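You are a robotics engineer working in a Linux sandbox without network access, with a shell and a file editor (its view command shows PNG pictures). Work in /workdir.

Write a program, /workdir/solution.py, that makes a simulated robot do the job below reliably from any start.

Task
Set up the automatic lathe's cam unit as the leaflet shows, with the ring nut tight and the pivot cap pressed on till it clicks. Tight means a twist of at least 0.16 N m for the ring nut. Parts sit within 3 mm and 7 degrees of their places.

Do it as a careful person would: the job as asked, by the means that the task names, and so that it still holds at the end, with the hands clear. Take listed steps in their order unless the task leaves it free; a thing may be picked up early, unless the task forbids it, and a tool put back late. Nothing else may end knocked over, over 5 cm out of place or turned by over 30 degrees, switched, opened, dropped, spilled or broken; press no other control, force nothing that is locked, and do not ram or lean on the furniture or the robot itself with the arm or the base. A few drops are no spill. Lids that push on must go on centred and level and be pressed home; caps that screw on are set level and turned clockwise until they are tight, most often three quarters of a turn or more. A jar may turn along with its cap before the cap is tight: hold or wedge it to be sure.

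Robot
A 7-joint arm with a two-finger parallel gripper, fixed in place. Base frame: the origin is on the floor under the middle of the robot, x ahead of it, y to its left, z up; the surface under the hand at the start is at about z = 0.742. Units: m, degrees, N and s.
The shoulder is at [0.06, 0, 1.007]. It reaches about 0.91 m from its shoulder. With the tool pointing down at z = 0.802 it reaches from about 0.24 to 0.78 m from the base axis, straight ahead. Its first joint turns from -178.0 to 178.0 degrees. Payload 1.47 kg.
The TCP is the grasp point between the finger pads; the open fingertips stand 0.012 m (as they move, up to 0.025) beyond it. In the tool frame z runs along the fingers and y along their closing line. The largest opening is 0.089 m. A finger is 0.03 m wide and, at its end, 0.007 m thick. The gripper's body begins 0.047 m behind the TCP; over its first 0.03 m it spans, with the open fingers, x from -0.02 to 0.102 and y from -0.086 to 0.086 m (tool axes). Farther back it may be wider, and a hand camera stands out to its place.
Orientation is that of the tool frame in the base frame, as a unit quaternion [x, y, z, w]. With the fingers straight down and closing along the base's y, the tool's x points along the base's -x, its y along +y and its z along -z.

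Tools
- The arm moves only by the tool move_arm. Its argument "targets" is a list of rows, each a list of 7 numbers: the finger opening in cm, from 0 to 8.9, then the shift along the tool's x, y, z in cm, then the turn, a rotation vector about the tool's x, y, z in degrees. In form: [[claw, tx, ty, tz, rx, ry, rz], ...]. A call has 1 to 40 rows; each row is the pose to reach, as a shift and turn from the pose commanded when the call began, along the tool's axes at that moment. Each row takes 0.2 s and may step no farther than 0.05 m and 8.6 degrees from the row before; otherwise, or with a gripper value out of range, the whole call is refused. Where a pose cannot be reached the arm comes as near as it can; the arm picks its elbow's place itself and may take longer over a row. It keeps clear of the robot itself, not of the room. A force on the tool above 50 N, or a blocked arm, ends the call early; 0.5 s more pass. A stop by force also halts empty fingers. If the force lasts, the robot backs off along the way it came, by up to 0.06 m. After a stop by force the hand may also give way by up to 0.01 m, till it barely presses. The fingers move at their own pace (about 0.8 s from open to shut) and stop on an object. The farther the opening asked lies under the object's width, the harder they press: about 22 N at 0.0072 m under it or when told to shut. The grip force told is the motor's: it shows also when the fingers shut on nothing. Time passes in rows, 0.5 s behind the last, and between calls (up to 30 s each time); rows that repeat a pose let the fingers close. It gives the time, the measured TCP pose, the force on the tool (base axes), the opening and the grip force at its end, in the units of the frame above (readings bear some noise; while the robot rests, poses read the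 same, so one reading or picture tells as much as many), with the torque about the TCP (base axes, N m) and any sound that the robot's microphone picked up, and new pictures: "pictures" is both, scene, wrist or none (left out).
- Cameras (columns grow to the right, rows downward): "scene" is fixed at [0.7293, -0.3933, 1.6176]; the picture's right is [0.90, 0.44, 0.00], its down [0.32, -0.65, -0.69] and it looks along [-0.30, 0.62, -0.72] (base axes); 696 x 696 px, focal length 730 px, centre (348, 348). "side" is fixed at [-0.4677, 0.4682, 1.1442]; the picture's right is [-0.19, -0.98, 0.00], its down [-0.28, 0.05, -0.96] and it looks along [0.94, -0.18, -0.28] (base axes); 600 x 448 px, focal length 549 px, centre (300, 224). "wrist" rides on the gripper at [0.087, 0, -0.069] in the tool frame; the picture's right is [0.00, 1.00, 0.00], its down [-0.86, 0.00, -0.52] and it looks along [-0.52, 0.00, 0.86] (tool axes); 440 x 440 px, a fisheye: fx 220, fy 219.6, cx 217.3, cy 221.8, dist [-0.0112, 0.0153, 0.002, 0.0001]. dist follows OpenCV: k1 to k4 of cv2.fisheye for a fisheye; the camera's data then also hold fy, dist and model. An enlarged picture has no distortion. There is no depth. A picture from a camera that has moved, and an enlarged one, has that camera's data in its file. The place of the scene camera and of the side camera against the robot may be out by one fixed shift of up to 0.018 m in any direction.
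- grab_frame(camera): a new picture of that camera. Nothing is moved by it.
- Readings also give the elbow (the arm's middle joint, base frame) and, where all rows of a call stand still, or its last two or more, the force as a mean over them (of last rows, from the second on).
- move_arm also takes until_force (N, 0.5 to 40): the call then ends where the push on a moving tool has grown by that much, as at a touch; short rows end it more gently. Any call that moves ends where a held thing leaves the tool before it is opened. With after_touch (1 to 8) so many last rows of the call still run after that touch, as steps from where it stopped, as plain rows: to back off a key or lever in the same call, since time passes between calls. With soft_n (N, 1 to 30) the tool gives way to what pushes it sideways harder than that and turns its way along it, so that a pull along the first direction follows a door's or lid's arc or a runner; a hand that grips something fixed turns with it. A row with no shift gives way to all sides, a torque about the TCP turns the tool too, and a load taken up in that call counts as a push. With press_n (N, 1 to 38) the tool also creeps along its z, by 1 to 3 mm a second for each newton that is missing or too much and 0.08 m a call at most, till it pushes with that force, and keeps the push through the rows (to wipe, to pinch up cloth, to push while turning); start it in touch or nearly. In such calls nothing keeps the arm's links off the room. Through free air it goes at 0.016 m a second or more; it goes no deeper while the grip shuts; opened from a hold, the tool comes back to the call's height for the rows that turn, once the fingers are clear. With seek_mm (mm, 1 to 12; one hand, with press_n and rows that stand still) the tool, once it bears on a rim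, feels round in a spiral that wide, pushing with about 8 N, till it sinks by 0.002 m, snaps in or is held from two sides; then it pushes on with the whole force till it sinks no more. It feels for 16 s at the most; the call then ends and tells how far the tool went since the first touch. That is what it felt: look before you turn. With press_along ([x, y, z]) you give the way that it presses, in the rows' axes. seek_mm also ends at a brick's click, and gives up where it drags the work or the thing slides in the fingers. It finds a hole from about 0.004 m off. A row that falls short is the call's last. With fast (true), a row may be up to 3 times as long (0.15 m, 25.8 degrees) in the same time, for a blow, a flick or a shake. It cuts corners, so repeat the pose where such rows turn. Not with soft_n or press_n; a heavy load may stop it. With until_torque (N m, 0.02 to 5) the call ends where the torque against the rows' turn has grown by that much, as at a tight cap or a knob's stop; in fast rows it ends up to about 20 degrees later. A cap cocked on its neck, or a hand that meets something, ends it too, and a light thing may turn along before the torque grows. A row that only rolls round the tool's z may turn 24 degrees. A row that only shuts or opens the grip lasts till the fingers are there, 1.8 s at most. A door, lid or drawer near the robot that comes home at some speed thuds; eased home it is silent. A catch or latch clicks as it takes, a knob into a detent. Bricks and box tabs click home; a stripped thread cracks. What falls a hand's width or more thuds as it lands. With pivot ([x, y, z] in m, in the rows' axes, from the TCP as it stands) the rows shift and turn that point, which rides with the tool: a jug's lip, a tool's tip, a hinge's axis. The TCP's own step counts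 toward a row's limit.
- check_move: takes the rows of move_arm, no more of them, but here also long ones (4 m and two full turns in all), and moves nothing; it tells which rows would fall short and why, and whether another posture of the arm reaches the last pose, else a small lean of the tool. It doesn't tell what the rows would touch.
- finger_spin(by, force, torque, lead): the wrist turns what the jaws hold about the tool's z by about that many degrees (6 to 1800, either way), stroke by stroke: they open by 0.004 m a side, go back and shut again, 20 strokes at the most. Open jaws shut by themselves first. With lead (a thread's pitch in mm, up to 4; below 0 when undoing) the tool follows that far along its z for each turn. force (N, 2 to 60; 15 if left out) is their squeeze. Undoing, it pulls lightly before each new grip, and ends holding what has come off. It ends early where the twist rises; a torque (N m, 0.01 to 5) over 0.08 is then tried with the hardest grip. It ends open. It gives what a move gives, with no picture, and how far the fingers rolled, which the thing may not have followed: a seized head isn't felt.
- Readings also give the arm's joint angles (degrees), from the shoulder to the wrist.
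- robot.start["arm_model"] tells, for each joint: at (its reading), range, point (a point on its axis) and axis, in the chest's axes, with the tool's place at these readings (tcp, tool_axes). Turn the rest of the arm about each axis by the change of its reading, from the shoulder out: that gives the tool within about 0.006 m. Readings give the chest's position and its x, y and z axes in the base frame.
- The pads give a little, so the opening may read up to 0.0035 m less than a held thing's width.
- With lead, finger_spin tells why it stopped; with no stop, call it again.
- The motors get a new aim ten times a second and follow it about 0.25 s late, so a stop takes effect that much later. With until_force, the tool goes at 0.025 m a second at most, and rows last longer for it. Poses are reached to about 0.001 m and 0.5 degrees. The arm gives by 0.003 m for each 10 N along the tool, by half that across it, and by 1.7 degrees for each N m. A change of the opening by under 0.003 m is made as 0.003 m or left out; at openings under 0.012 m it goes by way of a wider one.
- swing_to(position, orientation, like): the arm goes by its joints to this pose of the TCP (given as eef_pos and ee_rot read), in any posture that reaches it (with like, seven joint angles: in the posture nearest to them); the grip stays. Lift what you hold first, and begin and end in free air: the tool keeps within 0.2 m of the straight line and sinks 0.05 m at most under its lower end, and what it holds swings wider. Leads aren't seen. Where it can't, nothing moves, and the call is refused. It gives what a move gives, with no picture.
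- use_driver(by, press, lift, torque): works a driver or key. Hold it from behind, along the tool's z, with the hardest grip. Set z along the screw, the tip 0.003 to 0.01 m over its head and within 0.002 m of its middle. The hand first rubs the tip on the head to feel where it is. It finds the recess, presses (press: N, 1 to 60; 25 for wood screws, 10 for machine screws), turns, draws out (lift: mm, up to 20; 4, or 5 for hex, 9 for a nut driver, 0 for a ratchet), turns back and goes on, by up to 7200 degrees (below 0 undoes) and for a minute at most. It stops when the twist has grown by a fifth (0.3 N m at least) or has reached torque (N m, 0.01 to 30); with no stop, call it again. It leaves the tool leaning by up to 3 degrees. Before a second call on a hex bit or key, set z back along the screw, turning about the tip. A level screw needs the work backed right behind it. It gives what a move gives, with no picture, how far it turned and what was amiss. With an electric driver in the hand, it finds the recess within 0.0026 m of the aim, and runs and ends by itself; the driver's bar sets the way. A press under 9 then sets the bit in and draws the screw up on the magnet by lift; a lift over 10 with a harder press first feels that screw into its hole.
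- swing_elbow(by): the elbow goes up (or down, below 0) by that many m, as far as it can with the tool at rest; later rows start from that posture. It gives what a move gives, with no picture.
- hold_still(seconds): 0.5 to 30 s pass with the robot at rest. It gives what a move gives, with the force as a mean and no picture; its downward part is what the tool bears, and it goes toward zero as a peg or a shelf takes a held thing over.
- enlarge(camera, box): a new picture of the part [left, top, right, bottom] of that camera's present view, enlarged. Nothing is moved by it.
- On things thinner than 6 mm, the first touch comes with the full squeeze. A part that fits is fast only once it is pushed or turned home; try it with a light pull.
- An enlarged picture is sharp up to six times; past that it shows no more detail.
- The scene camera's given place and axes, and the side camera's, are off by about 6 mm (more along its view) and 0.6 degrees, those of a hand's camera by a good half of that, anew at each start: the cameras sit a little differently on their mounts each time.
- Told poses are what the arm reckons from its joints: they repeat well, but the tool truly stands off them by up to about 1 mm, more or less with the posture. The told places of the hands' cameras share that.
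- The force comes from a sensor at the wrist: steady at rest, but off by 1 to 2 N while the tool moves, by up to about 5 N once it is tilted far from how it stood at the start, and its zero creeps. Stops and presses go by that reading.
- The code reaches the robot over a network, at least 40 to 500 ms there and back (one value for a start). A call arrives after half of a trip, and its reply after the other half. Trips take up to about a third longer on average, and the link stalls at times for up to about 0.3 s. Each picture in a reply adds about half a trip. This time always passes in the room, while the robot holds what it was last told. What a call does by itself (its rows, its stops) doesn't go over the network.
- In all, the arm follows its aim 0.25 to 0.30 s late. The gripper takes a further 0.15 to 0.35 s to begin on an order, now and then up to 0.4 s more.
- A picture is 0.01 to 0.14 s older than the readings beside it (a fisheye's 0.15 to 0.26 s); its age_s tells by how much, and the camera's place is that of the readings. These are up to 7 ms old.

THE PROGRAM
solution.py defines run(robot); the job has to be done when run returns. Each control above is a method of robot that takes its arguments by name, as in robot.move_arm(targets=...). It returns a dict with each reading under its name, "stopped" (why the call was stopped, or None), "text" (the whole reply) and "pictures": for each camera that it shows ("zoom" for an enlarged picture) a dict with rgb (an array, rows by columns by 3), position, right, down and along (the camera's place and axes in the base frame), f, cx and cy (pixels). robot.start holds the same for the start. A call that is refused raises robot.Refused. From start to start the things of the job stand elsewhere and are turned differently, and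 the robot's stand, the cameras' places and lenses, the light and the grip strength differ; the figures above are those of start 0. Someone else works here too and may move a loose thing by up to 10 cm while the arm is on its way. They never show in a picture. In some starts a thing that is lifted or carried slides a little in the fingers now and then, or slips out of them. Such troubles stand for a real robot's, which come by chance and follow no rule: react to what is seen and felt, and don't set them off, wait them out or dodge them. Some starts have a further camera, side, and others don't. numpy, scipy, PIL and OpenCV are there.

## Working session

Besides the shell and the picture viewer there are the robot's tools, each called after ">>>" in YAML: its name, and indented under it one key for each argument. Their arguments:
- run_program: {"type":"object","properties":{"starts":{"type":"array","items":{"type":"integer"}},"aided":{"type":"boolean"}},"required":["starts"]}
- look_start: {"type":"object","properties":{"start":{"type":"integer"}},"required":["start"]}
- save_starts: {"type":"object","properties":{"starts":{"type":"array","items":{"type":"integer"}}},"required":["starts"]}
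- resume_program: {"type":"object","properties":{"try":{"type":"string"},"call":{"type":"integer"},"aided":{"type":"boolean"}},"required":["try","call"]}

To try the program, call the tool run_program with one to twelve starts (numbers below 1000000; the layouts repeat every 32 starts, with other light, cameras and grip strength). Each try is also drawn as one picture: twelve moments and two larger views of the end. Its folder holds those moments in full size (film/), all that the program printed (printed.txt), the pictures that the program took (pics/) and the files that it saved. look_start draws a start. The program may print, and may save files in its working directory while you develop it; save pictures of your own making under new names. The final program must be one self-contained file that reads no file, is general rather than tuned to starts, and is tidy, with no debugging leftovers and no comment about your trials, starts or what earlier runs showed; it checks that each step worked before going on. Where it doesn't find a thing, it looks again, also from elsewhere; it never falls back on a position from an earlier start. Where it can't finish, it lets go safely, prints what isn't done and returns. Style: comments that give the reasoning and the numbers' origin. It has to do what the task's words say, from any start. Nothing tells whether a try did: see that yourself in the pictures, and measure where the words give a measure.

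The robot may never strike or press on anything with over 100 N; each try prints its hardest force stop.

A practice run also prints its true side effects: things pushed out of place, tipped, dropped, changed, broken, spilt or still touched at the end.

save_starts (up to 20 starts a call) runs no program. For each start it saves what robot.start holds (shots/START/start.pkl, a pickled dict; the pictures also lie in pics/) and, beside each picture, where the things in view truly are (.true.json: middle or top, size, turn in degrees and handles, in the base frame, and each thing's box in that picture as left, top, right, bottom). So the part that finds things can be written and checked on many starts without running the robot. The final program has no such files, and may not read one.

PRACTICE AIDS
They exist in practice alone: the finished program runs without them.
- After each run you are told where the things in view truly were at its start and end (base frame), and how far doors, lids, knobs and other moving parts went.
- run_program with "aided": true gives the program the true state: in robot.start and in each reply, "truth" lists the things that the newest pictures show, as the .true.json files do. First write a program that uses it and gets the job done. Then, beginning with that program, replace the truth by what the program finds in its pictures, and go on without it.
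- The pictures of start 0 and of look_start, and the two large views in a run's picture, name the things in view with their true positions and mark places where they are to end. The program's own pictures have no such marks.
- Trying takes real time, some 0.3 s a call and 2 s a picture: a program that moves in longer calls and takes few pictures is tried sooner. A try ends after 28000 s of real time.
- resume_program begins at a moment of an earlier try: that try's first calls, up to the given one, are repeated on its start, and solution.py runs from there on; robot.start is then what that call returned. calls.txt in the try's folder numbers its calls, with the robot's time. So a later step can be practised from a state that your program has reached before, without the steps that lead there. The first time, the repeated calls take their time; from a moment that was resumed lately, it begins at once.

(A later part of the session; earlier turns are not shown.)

```bash
cd /workdir && cat src/c2_parts.py src/d_bench.py
```

```text
# ---------------------------------------------------------------- the parts

# A part's frame has its origin under its bore; seated, its axes are those of the unit.

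def drum(eye, radius, low, high, count=24):
    """The outline of an upright cylinder seen from `eye`: far rim, near foot and flanks."""
    near = heading(eye)
    spread = np.degrees(np.arccos(radius / max(np.hypot(*eye[:2]), radius + 0.1)))
    wires = [arc([0, 0, high], radius, count, near + spread, near + 360 - spread)]
    if spread > 30:
        wires.append(arc([0, 0, low], radius, count, near - spread, near + spread))
        for flank in (radius * toward(near - spread), radius * toward(near + spread)):
            wires.append(line(flank + low * UP, flank + high * UP, count // 5))
    return np.vstack(wires)


def hub_wires(top):
    """The top face of a keyed hub: rim, D-shaped bore, and the white mark on the flat."""
    return np.vstack([arc([0, 0, top], 15.3, 48), arc([0, 0, top], 9.65, 36, -42, 222),
                      line((-6.2, -6.9, top), (6.2, -6.9, top), 12),
                      white_patch(-1.0, 1.0, -15.0, -7.4, top, (0, 10, 0, 10))])


def wheel_wires(eye):
    return hub_wires(16.6)


def cam_wires(eye):
    return hub_wires(15.0)


def nut_wires(eye):
    return np.vstack([drum(eye, 14.8, 3.6, 14.2), arc([0, 0, 14.0], 5.85, 20, sign=-1)])


def spacer_wires(eye):
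    return np.vstack([drum(eye, 9.7, 0.5, 15.8), arc([0, 0, 15.6], 4.85, 20, sign=-1)])


def cap_wires(eye):
    return np.vstack([drum(eye, 8.8, 0.3, 14.8), arc([0, 0, 17.5], 5.6, 12)])


ROLLER = np.array([-50.0, 0.0, 0.0])


def lever_wires(eye):
    """Hub, roller with its rivet, and the edges of arm and fork."""
    near = heading(eye)
    roller = drum(eye - ROLLER, 7.9, 0.8, 5.4, 10) + [*ROLLER, *ROLLER, 0]
    flat = [roller[roller[:, 0] < -45], arc(ROLLER + 7.1 * UP, 2.75, 10)]
    # Each edge: from x, to x, at y, the side (in y) on which the lever ends, points.
    for x0, x1, y, outward, count in ((-42, -10, 5.5, 1, 12), (9, 43, 6.9, 1, 14),
                                      (31, 43, 3.25, -1, 5)):
        for side in (1, -1):
            # Where the flank is in view, the outline is its lower edge.
            z = 0.5 if (eye[1] - side * y) * side * outward > 0 else 5.1
            flat.append(line((x0, side * y, z), (x1, side * y, z), count))
    for x, y0, y1 in ((30.2, -2.8, 2.8), (43.5, 3.8, 6.4), (43.5, -6.4, -3.8)):
        z = 0.5 if eye[0] > x else 5.1
        flat.append(line((x, y0, z), (x, y1, z), 4))
    flat = np.vstack(flat)
    # Leave out what lies behind the hub.
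    sight = (eye - flat[:, :3]) / (eye[2] - flat[:, 2:3])
    miss = [np.hypot(*(flat[:, :2] + sight[:, :2] * (z - flat[:, 2:3])).T) for z in (8, 15)]
    return np.vstack([flat[np.min(miss, axis=0) > 11], arc([0, 0, 14.0], 4.85, 16, sign=-1),
                      arc([0, 0, 14.3], 9.75, 20, near + 70, near + 290)])


@dataclass(frozen=True)
class Part:
    name: str
    wires: object       # the wire model as seen from an eye in the part's frame
    height: float
    width: float        # across the round hub, where it is held
    hold: float         # the fingertips' height over its foot: clear of disc or bench
    span: float         # the radius that all of it lies within
    keyed: bool = False

    def model(self, scale):
        """The wire model as search() and refine() want it."""
        return lambda view, pose: self.wires((view.eye - pose[:3]) @ axes_of(pose) / scale)


WHEEL = Part("worm wheel", wheel_wires, 16.6, 30.2, 9.8, 25.3, keyed=True)
RED = Part("red cam", cam_wires, 15.0, 30.2, 7.0, 35.0, keyed=True)
YELLOW = Part("yellow cam", cam_wires, 15.0, 30.2, 7.0, 33.0, keyed=True)
BLUE = Part("blue cam", cam_wires, 15.0, 30.2, 7.0, 33.0, keyed=True)
NUT = Part("ring nut", nut_wires, 15.0, 29.6, 4.0, 15.0)
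SPACER = Part("lever spacer", spacer_wires, 16.6, 19.3, 6.0, 10.0)
LEVER = Part("follower lever", lever_wires, 15.0, 19.3, 3.5, 58.0)
CAP = Part("pivot cap", cap_wires, 17.5, 17.5, 3.5, 9.0)


def turn_by_mark(view, part, pose, scale):
    """The pose turned so that its mark lies on the whitest spoke of the hub's top."""
    angles = np.arange(0, 360, 2)
    spokes = np.array([[r * toward(a) + part.height * UP for r in (10.5, 11.5, 12.5, 13.5)]
                       for a in angles])
    pale = view.sample(view.project(placed(spokes, pose, scale))).min(axis=2).mean(axis=1)
    mark = angles[np.argmax(gaussian_filter1d(pale, 1.5, mode="wrap"))]
    return pose + [0, 0, 0, mark + 90, 0, 0]


def fit_part(view, part, guess, scale, radius, doubt, turns=(0,)):
    """A part's pose within `radius` of a guess, and the share of its edges that were seen."""
    model = part.model(scale)
    if part.keyed:
        rings = np.vstack([arc(part.height * UP, r, 36) for r in (15.3, 9.65)])
        guess = search(view, lambda *_: rings, [guess], scale, radius)
        guess = turn_by_mark(view, part, guess, scale)
    else:
        guess = search(view, model, [guess + [0, 0, 0, a, 0, 0] for a in turns], scale, radius)
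    return refine(view, model, guess, scale, np.array(doubt, float))


# ---------------------------------------------------------------- the bench from above

class Plan:
    """A hand camera picture laid out on a level plane, one pixel to the millimetre."""

    def __init__(self, view, middle, half, z):
        self.corner = np.array([middle[0] - half, middle[1] - half, z])
        x, y = np.meshgrid(np.arange(2 * half), np.arange(2 * half))
        points = self.corner + np.dstack([x, y, 0 * x])
        pixels = view.project(points)
        # The gripper's white shell fills the picture's foot and shows the colour cast.
        white = np.median(view.rgb[385:420, 150:290], axis=(0, 1))
        self.rgb = np.clip(view.sample(pixels) * white.mean() / white, 0, 255)
        # The open fingertips reach up to row 255; the lens goes dark 225 from its centre.
        self.seen = (view.shows(pixels) & (pixels[..., 1] < 245)
                     & (np.linalg.norm(pixels - view.centre, axis=-1) < 220))

    def point(self, pixel):
        return self.corner + [pixel[0], pixel[1], 0]


def blobs(mask, least):
    """The pixels (column, row) of each connected patch with at least that area."""
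    count, index, stats, _ = cv2.connectedComponentsWithStats(mask.astype(np.uint8))
    return [np.argwhere(index == k)[:, ::-1] for k in range(1, count)
            if stats[k, cv2.CC_STAT_AREA] >= least]


def disc(size):
    return cv2.getStructuringElement(cv2.MORPH_ELLIPSE, (size, size))


def oblong(pixels):
    """Middle, length, width and direction of the tightest rectangle."""
    middle, (a, b), angle = cv2.minAreaRect(pixels.astype(np.float32))
    return (middle, a, b, angle) if a >= b else (middle, b, a, angle + 90)


def label_guesses(plan):
    """Middle, direction and scale of each bright strip shaped like the 65 x 14 label."""
    pale = plan.rgb.min(axis=2)
    ground = cv2.medianBlur(pale.astype(np.uint8), 51)
    bright = ((pale > 1.25 * ground + 15) & plan.seen).astype(np.uint8)
    guesses = []
    for pixels in blobs(cv2.morphologyEx(bright, cv2.MORPH_CLOSE, disc(5)), 500):
        middle, length, width, angle = oblong(pixels)
        if 55 < length < 82 and 10 < width < 22:
            guesses.append((plan.point(middle), angle, length / 65))
    return guesses


def filled(mask):
    outlines, _ = cv2.findContours(mask.astype(np.uint8), cv2.RETR_EXTERNAL,
                                   cv2.CHAIN_APPROX_SIMPLE)
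    return cv2.drawContours(np.zeros(mask.shape, np.uint8), outlines, -1, 1, -1) > 0


def grown(mask, by):
    return cv2.dilate(mask.astype(np.uint8), disc(2 * by + 1)) > 0


def closed(mask, size):
    return cv2.morphologyEx(mask.astype(np.uint8), cv2.MORPH_CLOSE, disc(size)) > 0


@dataclass(eq=False)
class Sighting:
    part: Part
    pose: np.ndarray


class BenchLook(Plan):
    """What one wide picture shows on the green bench. It goes by hue, which shadows and
    sheen change little: log(green / red) is about 0.3 on the bench, 0 on black and grey
    parts, -0.2 on brass and yellow, -0.55 on the orange cap and -0.8 on the red hub."""

    def __init__(self, view, unit, scale):
        self.eye, self.scale = view.eye, scale
        self.bench = unit[2] - PLATE_THICKNESS * scale
        # Most of what shows of the parts lies about 10 above the bench.
        super().__init__(view, view.eye, 300, self.bench + 10)
        red, green, blue = np.moveaxis(np.log(cv2.GaussianBlur(self.rgb, (0, 0), 1.2) + 6), 2, 0)
        greenish = self.seen & (green - red > 0.12) & (green - blue > 0.05)
        if not greenish.any():
            raise Retry("the bench is not in view")
        warm = (green - red < 0.1) & (red - blue > 0.55)
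        bluish = (blue - green > 0.25) & (blue - red > 0.5)
        other = self.seen & ((green - red < 0.5 * np.median((green - red)[greenish])) | bluish)
        self.redness = (red - green) / np.maximum(red - blue, 0.1)
        self.paleness = red - np.median(red[greenish])

        # Floor and leaflet are far larger than any heap of parts.
        self.beyond = self.mask_of(blobs(other, 7000))
        self.top = filled(self.mask_of(sorted(blobs(self.seen & ~self.beyond, 1), key=len)[-1:]))
        # Stains on the bench are under 80 square mm.
        self.things = self.mask_of(blobs(other & self.top & ~self.unit_mask(unit), 80))
        self.rim = grown(~self.top, 3)
        self.sightings = self.coloured(self.things & warm, self.things & bluish)
        self.sightings += self.black(self.things, warm | bluish)

    def mask_of(self, patches):
        mask = np.zeros_like(self.seen)
        for pixels in patches:
            mask[pixels[:, 1], pixels[:, 0]] = True
        return mask

    def pixels_of(self, points):
        """Where points at any height appear in the plan."""
        sight = points - self.eye
        flat = self.eye + sight * (self.corner[2] - self.eye[2]) / sight[..., 2:]
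        return np.rint((flat - self.corner)[..., :2]).astype(np.int32)

    def unit_mask(self, unit):
        mask = np.zeros(self.seen.shape, np.uint8)
        for outline in FITTINGS:
            cv2.fillConvexPoly(mask, cv2.convexHull(self.pixels_of(placed(outline, unit, self.scale))), 1)
        return grown(mask, 2)

    def read(self, mask, points):
        """A mask's values where these points appear; false outside the plan."""
        pixels = np.clip(self.pixels_of(points) + 1, 0, len(mask) + 1)
        return np.pad(mask, 1)[pixels[..., 1], pixels[..., 0]]

    def covers(self, point, radius):
        """Whether all within that radius of a point on the bench is in view."""
        return bool(self.read(self.seen, arc(point[:3], radius, 8)[:, :3]).all())

    def patches(self, mask, least):
        """Of each patch that is wholly in view: pixels, pose, length and width (unscaled)."""
        for pixels in blobs(filled(closed(mask, 5)), least):
            if not self.rim[pixels[:, 1], pixels[:, 0]].any():
                middle, length, width, angle = oblong(pixels)
                pose = make_pose([*self.point(middle)[:2], self.bench], angle)
                yield pixels, pose, length / self.scale, width / self.scale

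    def coloured(self, warm, bluish):
        found = [Sighting(BLUE, pose) for _, pose, _, _ in self.patches(bluish, 250)]
        for pixels, pose, _, width in self.patches(warm, 150):
            # Redness is at most 0.3 on brass and yellow, at least 0.37 on orange and red.
            red = np.median(self.redness[pixels[:, 1], pixels[:, 0]]) > 0.33
            if width < 23.5:
                found.append(Sighting(CAP if red else SPACER, pose))
            else:
                found.append(Sighting(RED if red else YELLOW if width < 42 else WHEEL, pose))
        return found

    def black(self, things, coloured):
        found = []
        for pixels, pose, length, width in self.patches(things, 300):
            if coloured[pixels[:, 1], pixels[:, 0]].mean() > 0.15:
                continue
            if length > 80 and width < 45:
                found.append(Sighting(LEVER, pose))
            elif length < 48 and width > 21:
                found.append(Sighting(NUT, pose))
        return found

    def points_of(self, mask, z, every=1):
        """A mask's pixels as points, were they at height z."""
        rows, columns = every * np.array(np.nonzero(mask[::every, ::every]))
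        flat = self.corner + np.column_stack([columns, rows, 0 * rows])
        return self.eye + (flat - self.eye) * (z - self.eye[2]) / (self.corner[2] - self.eye[2])

    def paper_border(self):
        """Bench points that touch something large and pale."""
        paper = grown(self.beyond & (self.paleness > 0.3), 10)
        return self.points_of(self.top & grown(self.beyond, 3) & paper, self.bench)


class BenchMap:
    """What the looks so far have shown: where parts lie and where the bench is bare."""
    CELL = 4

    def __init__(self, unit, scale):
        x, y = np.meshgrid(np.arange(-400, 480, self.CELL), np.arange(-300, 160, self.CELL))
        self.points = placed(np.dstack([x, y, 0 * x - PLATE_THICKNESS * scale]), unit, 1)
        self.plate = ((x / scale > PLATE_X[0]) & (x / scale < PLATE_X[1])
                      & (y / scale > PLATE_Y[0]) & (y / scale < PLATE_Y[1]))
        self.bare = np.zeros_like(self.plate)
        self.sightings = []

    def update(self, look):
        seen = look.read(look.seen, self.points)
        self.bare[seen] = look.read(look.top & ~look.things, self.points)[seen]
        self.sightings = look.sightings + [
            old for old in self.sightings
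            if not look.covers(old.pose, old.part.span + 10)
            and all(apart(old.pose, new.pose) > 15 for new in look.sightings)]

    def free_spots(self, radius):
        """Points with that much bare bench round them, and how much there is."""
        free = self.CELL * distance_transform_edt(np.pad(self.bare & ~self.plate, 1))[1:-1, 1:-1]
        return self.points[free > radius], free[free > radius]


def leaflet_points(border, unit):
    """Points all over the leaflet's face, from the longest straight stretch of the paper's
    border behind the unit. Its easel leans it back by 35 degrees; 32 is on the safe side."""
    border = border[(border - unit[:3]) @ toward(unit[3] + 90) > 50]
    foot, back = border[:0], None
    for angle in unit[3] + np.arange(50, 130, 0.5) if len(border) else ():
        depth = border @ toward(angle)
        counts, bins = np.histogram(depth, np.arange(depth.min(), depth.max() + 6, 3))
        on_line = border[np.abs(depth - bins[counts.argmax()] - 1.5) < 3]
        if len(on_line) > len(foot):
            foot, back = on_line, toward(angle)
    if len(foot) < 200:
        return np.zeros((0, 3))
    side, middle = np.cross(back, UP), foot.mean(0)
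    ends = (foot - middle) @ side
    return np.array([middle + s * side + h * (UP + back * np.tan(np.radians(32)))
                     for s in np.arange(ends.min() - 10, ends.max() + 20, 10)
                     for h in (0, 8, 16, 24, *range(35, 290, 15))])
```

```bash
cd /workdir && cat src/e_arm.py dev/wrap.py
```

```text
# ---------------------------------------------------------------- the arm

OPEN = 89.0
ROLL_LIMIT = 140.0      # the last joint ends at 175; beyond 140 the elbow starts to wander


def tip_length(gap):
    """How far the fingertips stand beyond the TCP (measured by touching the bench)."""
    return float(np.interp(gap, [20, 30, 38, 45, 60, 89], [24.8, 24.4, 23.8, 23.1, 20.6, 11.8]))


def clearance(points, position, axes, gap):
    """The least distance of points from the hand and its way down; below 0 inside it."""
    x, y, z = ((points - position) @ axes).T
    tip, half = tip_length(gap), gap / 2
    # Boxes, measured in pictures: x from and to, half width, height over the fingertips.
    boxes = [(-15, 15, half + 7, 0), (-8, 8, half + 13, 8),          # pads, their backing
             (-13, 13, half + 32, 40), (-13, 13, half + 47, 55),     # finger links
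             (-28, 28, 52, tip + 47), (0, 112, 18, tip + 50),        # body, camera
             (-60, 0, 52, tip + 85)]                                 # connector box
    out = np.array([[np.maximum(x0 - x, x - x1), np.abs(y) - width, z - tip + height]
                    for x0, x1, width, height in boxes])
    return np.min(np.linalg.norm(np.maximum(out, 0), axis=1) + np.minimum(out.max(1), 0))


class Arm:
    """Moves in the base frame. The joints stick by about half a millimetre, so the commanded
    pose (position, yaw, lean) is kept here rather than taken from the readings."""

    def __init__(self, robot):
        self.robot = robot
        self.reading = start = robot.start
        self.lens = start["pictures"]["wrist"]
        self.mount = np.zeros(6)
        self.heard = []
        self.opening = min(OPEN, self.gap)
        model, chest = start["arm_model"], np.array(start["chest axes"])
        origin = 1000 * np.array(start["chest position"])
        self.start_angles = np.array(model["at"])
        self.joint_points = origin + 1000 * np.array(model["point"]) @ chest
        self.joint_axes = np.array(model["axis"]) @ chest
        self.start_frame = self.frame
        self.shoulder = self.joint_points[0]
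        self.take_reading_as_command()

    @property
    def gap(self):
        return 1000 * self.reading["finger_gap"]

    @property
    def frame(self):
        """The measured TCP position and tool axes."""
        return (1000 * np.array(self.reading["eef_pos"]),
                Rotation.from_quat(self.reading["ee_rot"]).as_matrix())

    def bearing(self, point):
        return heading(point[:2] - self.shoulder[:2])

    def radius(self, point):
        return apart(point, self.shoulder)

    def roll(self, point, yaw):
        """The last joint's angle with the tool at this place and yaw."""
        return wrap(self.bearing(point) - yaw)

    def take_reading_as_command(self):
        self.position, axes = self.frame
        self.yaw = heading(np.cross(UP, axes[:, 1]))
        self.lean = float(np.degrees(np.arcsin(axes[2, 0])))

    def forward(self, angles):
        position, axes = self.start_frame
        for k in reversed(range(7)):
            change = turn(self.joint_axes[k] * (angles[k] - self.start_angles[k]))
            position = change @ (position - self.joint_points[k]) + self.joint_points[k]
            axes = change @ axes
        return position, axes

    def posture(self, position, yaw, lean=0.0):
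        """Joint angles for a pose with the elbow straight up (third joint at 0)."""
        def errors(angles):
            at, axes = self.forward(np.insert(angles, 2, 0))
            return np.concatenate([at - position, 200 * (axes - tool_axes(yaw, lean)).ravel()])

        guess = [self.bearing(position), 20, 90, 0, 65, self.roll(position, yaw)]
        return np.insert(least_squares(errors, guess, method="lm").x, 2, 0)

    def reaches(self, position, yaw, lean=0.0):
        """From the arm's model: the wrist's middle lies 247 behind the TCP and 76 aside, and
        at most 649 from the shoulder; 12 less keeps the elbow bent."""
        z = tool_axes(yaw, lean)[:, 2]
        span = position - 247 * z - self.shoulder
        along = span @ z
        return 220 < np.hypot(along, np.linalg.norm(span - along * z) - 76) < 637

    def rows_to(self, position, yaw, lean, step):
        """Poses along the straight way; the wrist turns the way round that its joint allows."""
        swing = wrap(self.bearing(position) - self.bearing(self.position))
        spin = swing + self.roll(self.position, self.yaw) - self.roll(position, yaw)
        angle = np.hypot(spin, lean - self.lean)
        count = int(max(1, np.ceil(np.linalg.norm(position - self.position) / step),
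                        np.ceil(angle / 8.3)))
        return [(self.position + t * (position - self.position), self.yaw + t * spin,
                 self.lean + t * (lean - self.lean)) for t in np.arange(1, count + 1) / count]

    def call(self, control, **arguments):
        self.reading = getattr(self.robot, control)(**arguments)
        self.heard += [line for line in self.reading["text"].splitlines() if "heard" in line]

    def send(self, poses, **options):
        axes = tool_axes(self.yaw, self.lean)
        rows = [[self.opening / 10, *(axes.T @ (p - self.position) / 10).tolist(),
                 *rotvec_of(axes.T @ tool_axes(yaw, lean)).tolist()] for p, yaw, lean in poses]
        self.call("move_arm", targets=rows, **options)

    def move(self, position, yaw=None, lean=None, step=35.0, **options):
        """Go straight to a pose. False if the move was stopped or fell short."""
        position = np.array(position, float)
        poses = self.rows_to(position, self.yaw if yaw is None else yaw,
                             self.lean if lean is None else lean, step)
        # 20 rows turn less than half a turn, which keeps the rotation vectors unambiguous.
        for first in range(0, len(poses), 20):
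            batch = poses[first:first + 20]
            self.send(batch, **options)
            if self.reading["stopped"] or np.linalg.norm(self.frame[0] - batch[-1][0]) > 8:
                self.note_stop(*batch[-1])
                return False
            self.position, self.yaw, self.lean = batch[-1]
        return True

    def note_stop(self, goal, yaw, lean):
        """After a stop the command lies on the row's line, as far along as the tool got."""
        way, at = goal - self.position, self.frame[0]
        on_line = self.position + way * (way @ (at - self.position)) / max(way @ way, 1e-9)
        if np.hypot(yaw - self.yaw, lean - self.lean) < 0.5 and np.linalg.norm(on_line - at) < 3:
            self.position = on_line
        else:
            self.take_reading_as_command()

    def push(self, shift):
        """Shift the command while the tool bears on something, and give the force."""
        self.send([(self.position + shift, self.yaw, self.lean)])
        if self.reading["stopped"]:
            self.take_reading_as_command()
        else:
            self.position = self.position + shift
        return np.array(self.reading["wrist_force"])

    def to_height(self, z, **options):
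        return self.move([*self.position[:2], z], **options)

    def swing(self, position, yaw, lean=0.0):
        """Go by the joints, elbow up. This also makes the commanded pose exactly known."""
        self.call(
            "swing_to", position=(position / 1000).tolist(), like=self.posture(position, yaw, lean).tolist(),
            orientation=Rotation.from_matrix(tool_axes(yaw, lean)).as_quat().tolist())
        self.position, self.yaw, self.lean = position, yaw, lean
        if self.reading["stopped"]:
            self.take_reading_as_command()

    def grip(self, opening):
        self.opening = float(np.clip(opening, 0, OPEN))
        self.send([(self.position, self.yaw, self.lean)] * 2)

    def rest(self):
        """Let the arm settle (a picture is up to 0.26 s old) and give the mean force."""
        self.call("hold_still", seconds=0.5)
        return np.array(self.reading["mean force"])

    def wide_view(self):
        self.rest()
        return View(self.robot.grab_frame(camera="wrist")["pictures"]["wrist"], self.mount)

    def close_view(self, point, radius):
        """An enlarged picture of the ball round a point."""
        self.rest()
        # The camera rides on the tool, so the start's camera data serve for aiming.
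        (at, axes), (start_at, start_axes) = self.frame, self.start_frame
        lens = View(self.lens, self.mount)
        point = start_at + start_axes @ axes.T @ (point[:3] - at)
        # Pictures get no sharper beyond 6 times.
        half = np.clip(lens.focal[0] * radius / np.linalg.norm(point - lens.eye),
                       lens.size[0] / 12, lens.size[0] / 3)
        middle = np.clip(lens.project(point), half, lens.size - half)
        box = np.rint([*(middle - half), *(middle + half)]).astype(int).tolist()
        return View(self.robot.enlarge(camera="wrist", box=box)["pictures"]["zoom"], self.mount)




# ======== development logging
import pickle, traceback, time as _time
np.set_printoptions(precision=2, suppress=True, linewidth=200)
LOG = open('log.txt', 'w'); PICS = []
def log(*a): print(*a, file=LOG, flush=True)
_OFF = {'red plate cam': (7, -4.8), 'yellow plate cam': (0, -6.2), 'blue plate cam': (0, -2), 'follower lever': (7.5, 0)}
class Proxy:
    def __init__(s, robot): s.r = robot; s.start = robot.start; s.Refused = robot.Refused; s.n = 0; s.truth = []; s.lost = None
    def __getattr__(s, name):
        f = getattr(s.r, name)
        def call(**k):
            out = f(**k); s.n += 1
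            if out.get('truth'):
                s.truth = out['truth']
                if s.lost:
                    j = JOB[0]; nm, at = s.lost; s.lost = None
                    c = [t for t in s.truth if t['name'].replace('plate ', '') == nm]
                    t = min(c, key=lambda t: apart(1000 * np.array(t['centre']), at), default=None)
                    log('LANDED', nm, 'from', ((at - j.unit[:3]) @ axes_of(j.unit) + 15 * UP).round(), *(('moved', round(apart(1000 * np.array(t['centre']), at)), 'z', round(1000 * t['centre'][2] - j.bench), 'tilt', t['tilt']) if t else ('unseen',)))
            for cam, p in (out.get('pictures') or {}).items():
                PICS.append(dict(n=s.n, cam=cam, pic=p, frame=JOB[0].arm.frame if JOB else None, gap=JOB[0].arm.gap if JOB else None, truth=out.get('truth')))
            if 'eef_pos' in out and name not in ('enlarge', 'grab_frame'):
                extra = {a: b for a, b in out.items() if a not in ('eef_pos','ee_rot','wrist_force','ft_torque','finger_gap','finger_force','joint angles','time','text','truth','pictures','elbow','chest position','chest axes','mean force') and b is not None and not a.startswith(('joints', 'stopped in'))}
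                if 'stopped' in extra: extra['stopped'] = extra['stopped'].replace('the force on the tool changed by as much as was asked', 'FORCE').split('; the commanded')[0]
                kk = {a: b for a, b in k.items() if a not in ('targets', 'position', 'orientation', 'like', 'seconds')}
                if 'targets' in k: kk['rows'] = len(k['targets'])
                log(f'   #{s.n} t{out["time"]:.1f} {name[:5]}', kk, 1000 * np.array(out['eef_pos']), 'F', np.array(out.get('mean force', out['wrist_force'])), 'T', np.array(out['ft_torque']), f'gap {1000*out["finger_gap"]:.1f}/{out["finger_force"]:.0f} q3,7 {out["joint angles"][2]:.0f},{out["joint angles"][6]:.0f}', extra or '')
            return out
        return call
JOB = []
def brief(v):
    if isinstance(v, Part): return v.name
    if isinstance(v, Grip): return f'G({v.side},{v.lean},{v.shift})'
    if isinstance(v, (tuple, list)): return '(' + ' '.join(brief(x) for x in v[:8]) + ')'
    if isinstance(v, np.ndarray): return str(v) if v.size <= 8 else ('R' + str(pose_from(np.zeros(3), np.diag([1, -1, -1]) @ v)[3:]) if v.shape == (3, 3) else f'<{v.shape}>')
    if isinstance(v, (float, np.floating)): return f'{v:.2f}'
    if isinstance(v, (int, str, bool, np.integer, np.bool_)) or v is None: return str(v)
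    if isinstance(v, BenchLook): return 'look[' + ', '.join(f'{g.part.name} {g.pose[:2].round()}' for g in v.sightings) + ']'
    return type(v).__name__
def traced(cls, name):
    f = getattr(cls, name)
    def g(self, *a, **k):
        if name in ENTER: log('>', name, *map(brief, a))
        try: out = f(self, *a, **k)
        except (Retry, Failure) as e:
            if name == 'put_on' and 'fingers' in str(e) and self.held: self.robot.lost = a[0].name, self.held_pose()[:3]
            log('!', name, repr(e)); raise
        note = ''
        if name.startswith('fit_') or name == 'check_seat':
            part = [x for x in a if isinstance(x, Part)][0]
            PICS[-1].setdefault('fits', []).append((name, part.name, out[0] if name == 'fit_in_hand' else out, [x for x in a if isinstance(x, (np.ndarray, tuple))]))
            if name == 'fit_in_hand':
                log('<', name, brief(out[0]), 'hand', *(brief(self.to_hand(o[0])) for o in out[:1]), f'pic{len(PICS)-1}'); return out
            note += f' pic{len(PICS)-1}'
        log('<', name, brief(out), note)
        return out
    setattr(cls, name, g)
ENTER = ('put_on', 'pick', 'thread', 'lay_down', 'tighten', 'press_cap', 'check_seat')
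for _n in ENTER + ('look', 'fit_on_bench', 'fit_in_hand', 'free_spot'):
    if hasattr(Job, _n): traced(Job, _n)
_init = Job.__init__
def _init2(self, robot): _init(self, robot); JOB.append(self)
Job.__init__ = _init2
_move = Arm.move
def _move2(self, position, *a, **k):
    ok = _move(self, position, *a, **k); log('     err', self.frame[0] - position, rotvec_of(tool_axes(self.yaw, self.lean).T @ self.frame[1]), ok); return ok
Arm.move = _move2
_run = run
def run(robot):
    try: _run(Proxy(robot))
    except Failure as e: print('FAILURE', e)
    except Exception: print(traceback.format_exc()[-400:])
    except BaseException: raise
    j = JOB[0]
    pickle.dump(dict(pics=PICS, unit=j.unit, scale=j.scale, mount=j.arm.mount, bench=j.bench), open('out.pkl', 'wb'))
    log('UNIT', j.unit, j.scale)
```

```bash
cd /workdir && cat src/f_job.py
```

```text
# ---------------------------------------------------------------- the job

TRAVEL = 155.0          # the TCP over the bench: what it holds then clears the shaft's tip
COLLAR = 3.0            # the collars at the foot of shaft and post, on which the stacks rest
# Where to look at the bench from, in the unit's frame: x, y and the camera's side.
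STATIONS = [(-180, -50, 180), (45, -50, 180), (45, -50, 0), (270, -50, 0),
            (340, 70, 45), (45, 30, 90), (-260, 70, 135), (-360, -110, 180),
            (45, -200, 180), (45, -200, 0), (440, -110, 0)]
RODS = {"shaft": (SHAFT, 9.3), "post": (POST, 4.6), "pin": (PIN, 2.6)}      # tip and radius
# Shifts and turns to try where a part catches on a rim: the chamfers take up half a mm.
NUDGES = [(0 * UP, 0.0)] * 2 + [(r * toward(a + 40 * r), twist * (-1) ** k)
                                for r, twist in ((0.7, 0.0), (0.7, 1.5), (1.4, 0.0), (2.1, 0.0))
                                for k, a in enumerate((0, 180, 60, 240, 120, 300))]
ON_BENCH = (5, 5, 0.02, 10, 0.05, 0.05)    # how far the six figures of a pose may be off
IN_HAND = (5, 5, 0.02, 5, 2, 2)
SLID = (3, 3, 3, 5, 5, 5)


@dataclass(frozen=True)
class Grip:
    side: float             # where the camera is, as an angle in the part's frame
    lean: float = 0.0
    shift: float = 0.0      # of the pads toward that side, to keep their other edge clear


class Job:
    def __init__(self, robot):
        self.robot, self.arm = robot, Arm(robot)
        self.unit, self.scale, self.bench = None, 1.0, BENCH_GUESS
        self.map = None
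        self.held = None        # a held part's place and axes in the tool frame
        self.leaflet = np.zeros((0, 3))
        self.stacks = {"shaft": [], "post": []}

    # ------------------------------------------------------------ finding things

    def first_sight_of_unit(self):
        """Look for the plate's label, first where the scene camera is aimed."""
        arm, plate = self.arm, BENCH_GUESS + PLATE_THICKNESS
        scene = View(self.robot.start["pictures"]["scene"])
        aim = scene.eye + scene.axes[:, 2] * (BENCH_GUESS - scene.eye[2]) / scene.axes[2, 2]
        for aside in (0, 20, -20, 45, -45):
            bearing = arm.bearing(aim) + aside
            spot = np.array([*arm.shoulder[:2], BENCH_GUESS]) + 400 * toward(bearing)
            arm.swing(spot + 230 * UP, bearing, 25)
            plan = Plan(arm.wide_view(), spot + 150 * toward(bearing), 300, plate)
            for middle, angle, scale in label_guesses(plan):
                view = arm.close_view(middle, 90)
                guesses = [make_pose(middle - scale * turn([0, 0, a]) @ LABEL_MIDDLE, a)
                           for a in (angle, angle + 180)]
                pose, share = max((fit_markings(view, guess, scale, 5) for guess in guesses),
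                                  key=lambda fit: fit[1])
                # The label alone, as when it is taken the wrong way round, makes up 0.71.
                if share > 0.85:
                    ratio = (plate - view.eye[2]) / (pose[2] - view.eye[2])
                    at = view.eye + ratio * (pose[:3] - view.eye)
                    return view, make_pose(at, pose[3]), scale * ratio
        raise Failure("the cam unit is nowhere to be seen")

    def measure_unit(self):
        """Views with the hand turned and leaning both ways tell the camera's mount error
        from the plate's place."""
        view, pose, scale = self.first_sight_of_unit()
        sightings = [(view, pose)]
        for side, lean, at in ((90, 10, (45, -90, 150)), (0, 20, (45, -55, 150)),
                               (0, -15, (45, -55, 140)), (180, -15, (45, -55, 140)),
                               (180, 20, (45, -55, 150))):
            self.arm.move(placed(at, pose, 1), pose[3] + side, lean)
            view = self.arm.close_view(placed(MARKINGS_MIDDLE, pose, scale), 75)
            seen, share = fit_markings(view, pose, scale, 25)
            if share > 0.6:
                sightings.append((view, seen))
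        self.unit, self.scale, self.arm.mount, miss = calibrate(sightings, scale)
        if len(sightings) < 5 or miss > 0.5:
            raise Failure("the views of the cam unit don't agree")
        self.bench = self.unit[2] - PLATE_THICKNESS * self.scale

    def hover(self, point, yaw, height=TRAVEL):
        """Go over a point, fingers down, as near as the arm and its wrist allow."""
        arm, at = self.arm, np.array([*point[:2], self.bench + height])
        while arm.radius(at) > 500 and not arm.reaches(at, yaw):
            at -= 5 * toward(arm.bearing(at))
        arm.move(at, arm.bearing(at) - np.clip(arm.roll(at, yaw), -125, 125), 0)

    def look(self):
        look = BenchLook(self.arm.wide_view(), self.unit, self.scale)
        self.map.update(look)
        return look

    def look_from(self, station):
        x, y, side = station
        self.hover(placed((x, y, 0), self.unit, 1), self.unit[3] + side, 215)
        return self.look()

    def survey(self):
        self.map = BenchMap(self.unit, self.scale)
        border = [self.look_from(station).paper_border() for station in STATIONS[:4]]
        self.leaflet = leaflet_points(np.vstack(border), self.unit)

    def nearest(self, part, sightings):
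        return min((s for s in sightings if s.part is part), default=None,
                   key=lambda s: apart(s.pose, self.arm.position))

    def fit_on_bench(self, part, guess, radius, turns=(0,)):
        view = self.arm.close_view(guess[:3] + 8 * UP, part.span + radius)
        return fit_part(view, part, guess, self.scale, radius, ON_BENCH, turns)

    def find(self, part):
        """A part's pose on the bench, with a look at its surroundings."""
        self.arm.grip(OPEN)
        self.arm.swing(self.above(self.arm.position) + 10 * UP, self.arm.yaw, self.arm.lean)
        stations = STATIONS[4:] + STATIONS[:4]
        for _ in range(3 * len(STATIONS)):
            sighting = self.nearest(part, self.map.sightings)
            if sighting is None:
                if not stations:
                    break
                self.look_from(stations.pop(0))
                continue
            self.hover(sighting.pose, self.arm.bearing(sighting.pose))
            self.map.sightings.remove(sighting)
            look = self.look()
            now = self.nearest(part, look.sightings)
            if now is None or apart(now.pose, sighting.pose) > 25:
                continue
            turns = [a + b for a in (0, 180) for b in (-4, -2, 0, 2, 4)] if part is LEVER else [0]
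            pose, share = self.fit_on_bench(part, now.pose, 14, turns)
            self.map.sightings.remove(now)
            if share > 0.45:
                return pose, look
        raise Failure(f"the {part.name} is nowhere to be seen")

    # ------------------------------------------------------------ planning a grip

    def seat_of(self, rod):
        """The pose of the next part on the shaft or the post."""
        x, y, _ = RODS[rod][0]
        z = COLLAR + sum(part.height for part in self.stacks[rod])
        return make_pose(placed((x, y, z), self.unit, self.scale), self.unit[3])

    def above(self, point):
        return np.array([*point[:2], self.bench + TRAVEL])

    def fixed_points(self, without=None):
        """Points on the plate, on all that stands on it, and on the leaflet."""
        points = [[(x, y, 0) for x in np.linspace(*PLATE_X, 62) for y in np.linspace(*PLATE_Y, 36)],
                  *(column(at, 7, 6) for at in BOLTS)]
        for rod in RODS.keys() - {without}:
            tip, radius = RODS[rod]
            rings, z = [(z, radius) for z in np.linspace(0, tip[2], 16)], COLLAR
            for part in self.stacks.get(rod, ()):
                rings += [(z + 6, part.span), (z + part.height, part.width / 2)]
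                z += part.height
            points += [arc([*tip[:2], z], r, 8 + int(r))[:, :3] for z, r in rings if r < 40]
        return np.vstack([placed(np.vstack(points), self.unit, self.scale), self.leaflet])

    def surroundings(self, part, pose, look):
        """Points on all that is near a part on the bench; other parts are up to 19 high."""
        points = look.points_of(look.things, self.bench + 10, 2)
        x, y, _ = ((points - pose[:3]) @ axes_of(pose) / self.scale).T
        own = (np.hypot(x, y) < part.span + 7) & ((np.abs(y) < 16) | (part is not LEVER))
        points = np.vstack([points[~own] + 9 * UP, self.fixed_points()])
        distance = apart(points, pose)
        return points[distance <= max(200, distance.min())]

    def hand_pose(self, part, pose, grip):
        """The TCP's position, yaw and lean for this grip on a part."""
        axes = tool_axes(pose[3] + grip.side, grip.lean)
        # Only fingers that stand beside a lever can go lower than its arm.
        hold = 7.0 if part is LEVER and grip.side % 180 else part.hold
        # It is the lower corner of a leaning pad that has to keep that height.
        height = hold * self.scale + 15 * abs(axes[2, 0]) - grip.shift * axes[2, 0]
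        tips = pose[:3] + height * UP + grip.shift * axes[:, 0]
        return tips - tip_length(part.width) * axes[:, 2], pose[3] + grip.side, grip.lean

    def merit(self, part, pose, grip, points):
        """How good a grip is: above 0 if it keeps clear of these points, and the higher the
        more room it has and the plainer it is."""
        at, yaw, lean = self.hand_pose(part, pose, grip)
        roll = abs(self.arm.roll(at, yaw))
        if roll > ROLL_LIMIT or not self.arm.reaches(self.above(at), yaw, lean):
            return -np.inf
        free = clearance(points, at, tool_axes(yaw, lean), part.width * self.scale + 14)
        if free < 1.5:
            return free - 1.5
        return 20 + min(free, 8) - roll / 100 - abs(lean) / 5 - abs(grip.shift) / 2.5 * (not lean)

    def grip_for_seat(self, part, pose, points, rod):
        """The best upright grip that also suits the seat, and the seat; None if there is none."""
        seat, fixed = self.seat_of(rod), self.fixed_points(without=rod)
        sides = (0, 180) if part is LEVER else range(0, 360, 10)
        here = {grip: self.merit(part, pose, grip, points)
                for grip in (Grip(side, 0, shift) for side in sides for shift in (0, -4, 4, -8, 8))}
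        if not part.keyed and part is not LEVER:
            # A round part may sit any way round.
            grip = max(here, key=here.get)
            here = {grip: here[grip]}
            seat = max((make_pose(seat[:3], a) for a in sides),
                       key=lambda turned: self.merit(part, turned, grip, fixed))
        both = {grip: min(here[grip], self.merit(part, seat, grip, fixed)) for grip in here}
        grip = max(both, key=both.get)
        return (grip, seat) if both[grip] > 0 else None

    def any_grip(self, part, pose, points):
        grips = [Grip(side, lean, shift) for side in range(0, 360, 10) for lean in range(-45, 46, 5)
                 for shift in ((9 * np.sign(lean),) if lean else (0, -9, 9))]
        merits = [self.merit(part, pose, grip, points) for grip in grips]
        if max(merits) == -np.inf:
            raise Failure(f"the {part.name} is out of reach")
        return grips[np.argmax(merits)]

    # ------------------------------------------------------------ handling a part

    def pick(self, part, pose, grip):
        """Grip a part on the bench, with a last look on the way down."""
        arm, width = self.arm, part.width * self.scale
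        at, yaw, lean = self.hand_pose(part, pose, grip)
        arm.opening = width + 14
        if not (arm.move(self.above(at), yaw, lean) and arm.move(at + 30 * UP, step=15)):
            raise Retry("the way to it is blocked")
        seen, share = self.fit_on_bench(part, pose, 5)
        if share < 0.45 or part.keyed and abs(wrap(seen[3] - pose[3])) > 5:
            raise Retry("it is no longer where it was")
        pose = make_pose(seen[:3], pose[3])
        if not arm.move(*self.hand_pose(part, pose, grip), step=3, until_force=5):
            raise Retry("the fingers met something")
        arm.grip(width - 8)
        self.check_grip(part)
        self.held = self.to_hand(pose)

    def holds(self, part):
        return -4.0 < self.arm.gap - part.width * self.scale < 2.0

    def check_grip(self, part):
        if not self.holds(part):
            raise Retry("it is not in the fingers")

    def to_hand(self, pose):
        at, axes = self.arm.frame
        return (pose[:3] - at) @ axes, axes.T @ axes_of(pose)

    def held_pose(self):
        at, axes = self.arm.frame
        return pose_from(at + axes @ self.held[0], axes @ self.held[1])

    def fit_in_hand(self, part, *doubts):
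        """The held part's pose and share of seen edges under each of these doubts."""
        view = self.arm.close_view(self.held_pose()[:3] + 5 * UP, 66 if part is LEVER else 26)
        at, axes = self.arm.frame
        model, expected = part.model(self.scale), self.held_pose()

        def between_pads(view, pose):
            wires = model(view, pose)
            aside = (placed(wires[:, :3], pose, self.scale) - at) @ axes[:, 1]
            return wires[np.abs(aside) < part.width * self.scale / 2 - 1]

        fits = []
        for doubt in doubts:
            guesses = [expected + [0, 0, dz, 0, 0, 0] for dz in (0, -2, 2, -4, -6)
                       if abs(dz) <= 2 * doubt[2]]
            guess = search(view, between_pads, guesses, self.scale, 6)
            fits.append(refine(view, between_pads, guess, self.scale, np.array(doubt, float)))
        return fits

    def carry(self, part, point, yaw):
        """Take the held part over a point, no higher than the way calls for: a part that
        slips out then doesn't fall far."""
        arm, fixed = self.arm, self.fixed_points()
        hang = arm.frame[0] - self.held_pose()[:3]

        def clear(at, yaw, lean):
            under = fixed[apart(fixed, at) < part.span * self.scale + apart(hang, 0 * hang) + 8]
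            return (np.all(under[:, 2] < at[2] - hang[2] - 10)
                    and clearance(fixed, at, tool_axes(yaw, lean), arm.gap) > 10)

        # Loose parts are up to 19 high.
        way = arm.rows_to(np.array([*point[:2], arm.position[2]]), yaw, arm.lean, 15)
        z = self.bench + 28 + hang[2]
        while z < self.bench + TRAVEL and not all(clear(np.array([*at[:2], z]), *turns)
                                                  for at, *turns in way):
            z = min(z + 8, self.bench + TRAVEL)
        z = max(z, arm.position[2])
        done = arm.to_height(z, step=20) and arm.move([*point[:2], z], yaw, step=25)
        self.check_grip(part)
        if not done:
            raise Retry("the way is blocked")

    def let_go(self):
        self.held = None
        self.arm.grip(self.arm.gap + 8)
        self.arm.to_height(max(self.bench + TRAVEL, self.arm.position[2]), step=15)

    def carry_to_open_spot(self, part):
        """Take the held part over bare bench near the unit, well away from the edge."""
        arm = self.arm
        spots, free = self.map.free_spots(part.span * self.scale + 10)
        if not len(spots):
            raise Failure("there is no free place on the bench")
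        detour = apart(spots, arm.position) + 2 * apart(spots, placed(POST, self.unit, self.scale))
        awkward = np.maximum(np.abs(arm.radius(spots) - 530) - 130, 0)
        spot = spots[np.argmax(np.minimum(free, part.span + 30) - detour / 15 - awkward)]
        yaw = arm.bearing(spot) - arm.roll(arm.position, arm.yaw)
        self.carry(part, spot - tool_axes(yaw, arm.lean) @ self.held[0], yaw)

    def lay_down(self, part):
        self.carry_to_open_spot(part)
        arm, pose = self.arm, self.held_pose()
        z = arm.position[2] - pose[2] + self.bench
        arm.to_height(z + 26, step=20)
        if arm.to_height(z + 6, step=3, until_force=4):
            arm.to_height(z - 4, step=1, until_force=4)
        self.let_go()
        self.map.sightings.append(Sighting(part, make_pose([*pose[:2], self.bench], pose[3])))

    def put_on(self, part, rod):
        pose, look = self.find(part)
        points = self.surroundings(part, pose, look)
        plan = self.grip_for_seat(part, pose, points, rod)
        if plan is None:
            self.pick(part, pose, self.any_grip(part, pose, points))
            self.lay_down(part)
            return False
        grip, seat = plan
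        self.pick(part, pose, grip)
        self.held = self.to_hand(self.fit_in_hand(part, ON_BENCH)[0][0])
        self.carry_to_open_spot(part)
        self.carry(part, *self.hand_pose(part, seat, grip)[:2])
        if not self.thread(part, rod, seat):
            self.lay_down(part)
            return False
        if part is NUT:
            self.tighten(seat)
        if part is CAP:
            self.press_cap(seat)
        self.let_go()
        self.check_seat(part, rod, seat)
        return True

    def thread(self, part, rod, seat):
        """Lower a held part over its rod, as far as it goes."""
        arm = self.arm
        tip = placed(RODS[rod][0], self.unit, self.scale)[2]
        (slid, share), (pose, _) = self.fit_in_hand(part, SLID, IN_HAND)
        self.check_grip(part)
        slide = slid - self.held_pose()
        if share < 0.45 or np.linalg.norm(slide[:3]) > 3 or np.linalg.norm(slide[4:]) > 2.5:
            return False
        pose = slid if part.keyed else pose
        self.held = self.to_hand(pose)
        yaw = arm.yaw + (wrap(seat[3] - pose[3]) if part.keyed or part is LEVER else 0)
        seated = seat[2] + self.held[0][2]
        # The nut drops 3 to 4 onto its thread; the others are past all rims 6 over the seat.
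        goal = tip - 2.0 + self.held[0][2] if part is NUT else seated + 6
        z = tip + 6 + self.held[0][2]
        for shift, twist in NUDGES:
            at = seat[:3] + shift - tool_axes(yaw + twist) @ self.held[0]
            arm.move([*at[:2], z], yaw + twist, step=10)
            arm.to_height(goal - 3 * (part is NUT), step=2, until_force=6)
            self.check_grip(part)
            if arm.frame[0][2] < goal + (0 if part is NUT else 2):
                break
            z = arm.frame[0][2] + 3
        else:
            return False
        if part is not NUT:
            # The gripper's body must stay over the tip: a low part may drop the last bit.
            arm.to_height(max(seated - 3, tip - 46), step=1, until_force=4)
        return True

    def tighten(self, seat):
        arm = self.arm
        pose = make_pose([*seat[:2], self.held_pose()[2]], arm.bearing(seat) + 70)
        arm.grip(arm.gap + 8)
        arm.move(*self.hand_pose(NUT, pose, Grip(0)))
        for _ in range(6):
            arm.call("finger_spin", by=720, force=15, torque=0.25, lead=1.5)
            if arm.reading["stopped"]:
                break
        arm.take_reading_as_command()

    def press_cap(self, seat):
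        arm = self.arm
        arm.grip(arm.gap + 8)
        top = seat[:3] + (CAP.height * self.scale + tip_length(0)) * UP
        arm.to_height(top[2] + 10, step=10)
        arm.grip(0)
        arm.move(top + 3 * UP, step=3)
        zero, force = arm.rest(), np.zeros(3)
        for _ in range(25):
            force = arm.push(np.array([*0.2 * force[:2], -2])) - zero
            if force[2] > 42 or any("snap" in sound for sound in arm.heard):
                break
        arm.move(top + 8 * UP, step=5)

    def check_seat(self, part, rod, seat):
        arm = self.arm
        arm.opening = OPEN
        yaw = self.unit[3] + (0 if arm.roll(arm.position, arm.yaw) > 0 else 180)
        self.hover(placed((25, -140, 0), self.unit, 1) - 60 * toward(yaw), yaw)
        view = arm.close_view(seat[:3] + 10 * UP, part.span + 10)
        tip, radius = RODS[rod]
        model = part.model(self.scale)

        def beside_rod(view, pose):
            wires = model(view, pose)
            eye = (view.eye - pose[:3]) @ axes_of(pose)
            ahead, aside, _ = (wires[:, :3] @ turn([0, 0, heading(eye)])).T
            return wires[(ahead > 0) | (np.abs(aside) > radius + 1)]

        guess = search(view, beside_rod, [seat], self.scale, 3)
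        pose, share = refine(view, beside_rod, guess, self.scale, np.array(ON_BENCH))
        return pose, share, (pose[:3] - seat[:3]) @ axes_of(self.unit), wrap(pose[3] - seat[3])


STEPS = [(WHEEL, "shaft"), (RED, "shaft"), (YELLOW, "shaft"), (BLUE, "shaft"), (NUT, "shaft"),
         (SPACER, "post"), (LEVER, "post"), (LEVER, "post"), (LEVER, "post"), (CAP, "post")]


def run(robot):
    job = Job(robot)
    job.measure_unit()
    job.survey()
    for part, rod in STEPS:
        for _ in range(12):
            try:
                if job.put_on(part, rod):
                    break
            except Retry as why:
                print(f"{part.name}: {why}")
                job.let_go()
                job.arm.opening = OPEN
                job.hover(job.arm.position, job.arm.yaw, 215)
                job.look()
        else:
            raise Failure(part.name)
        job.stacks[rod].append(part)
```

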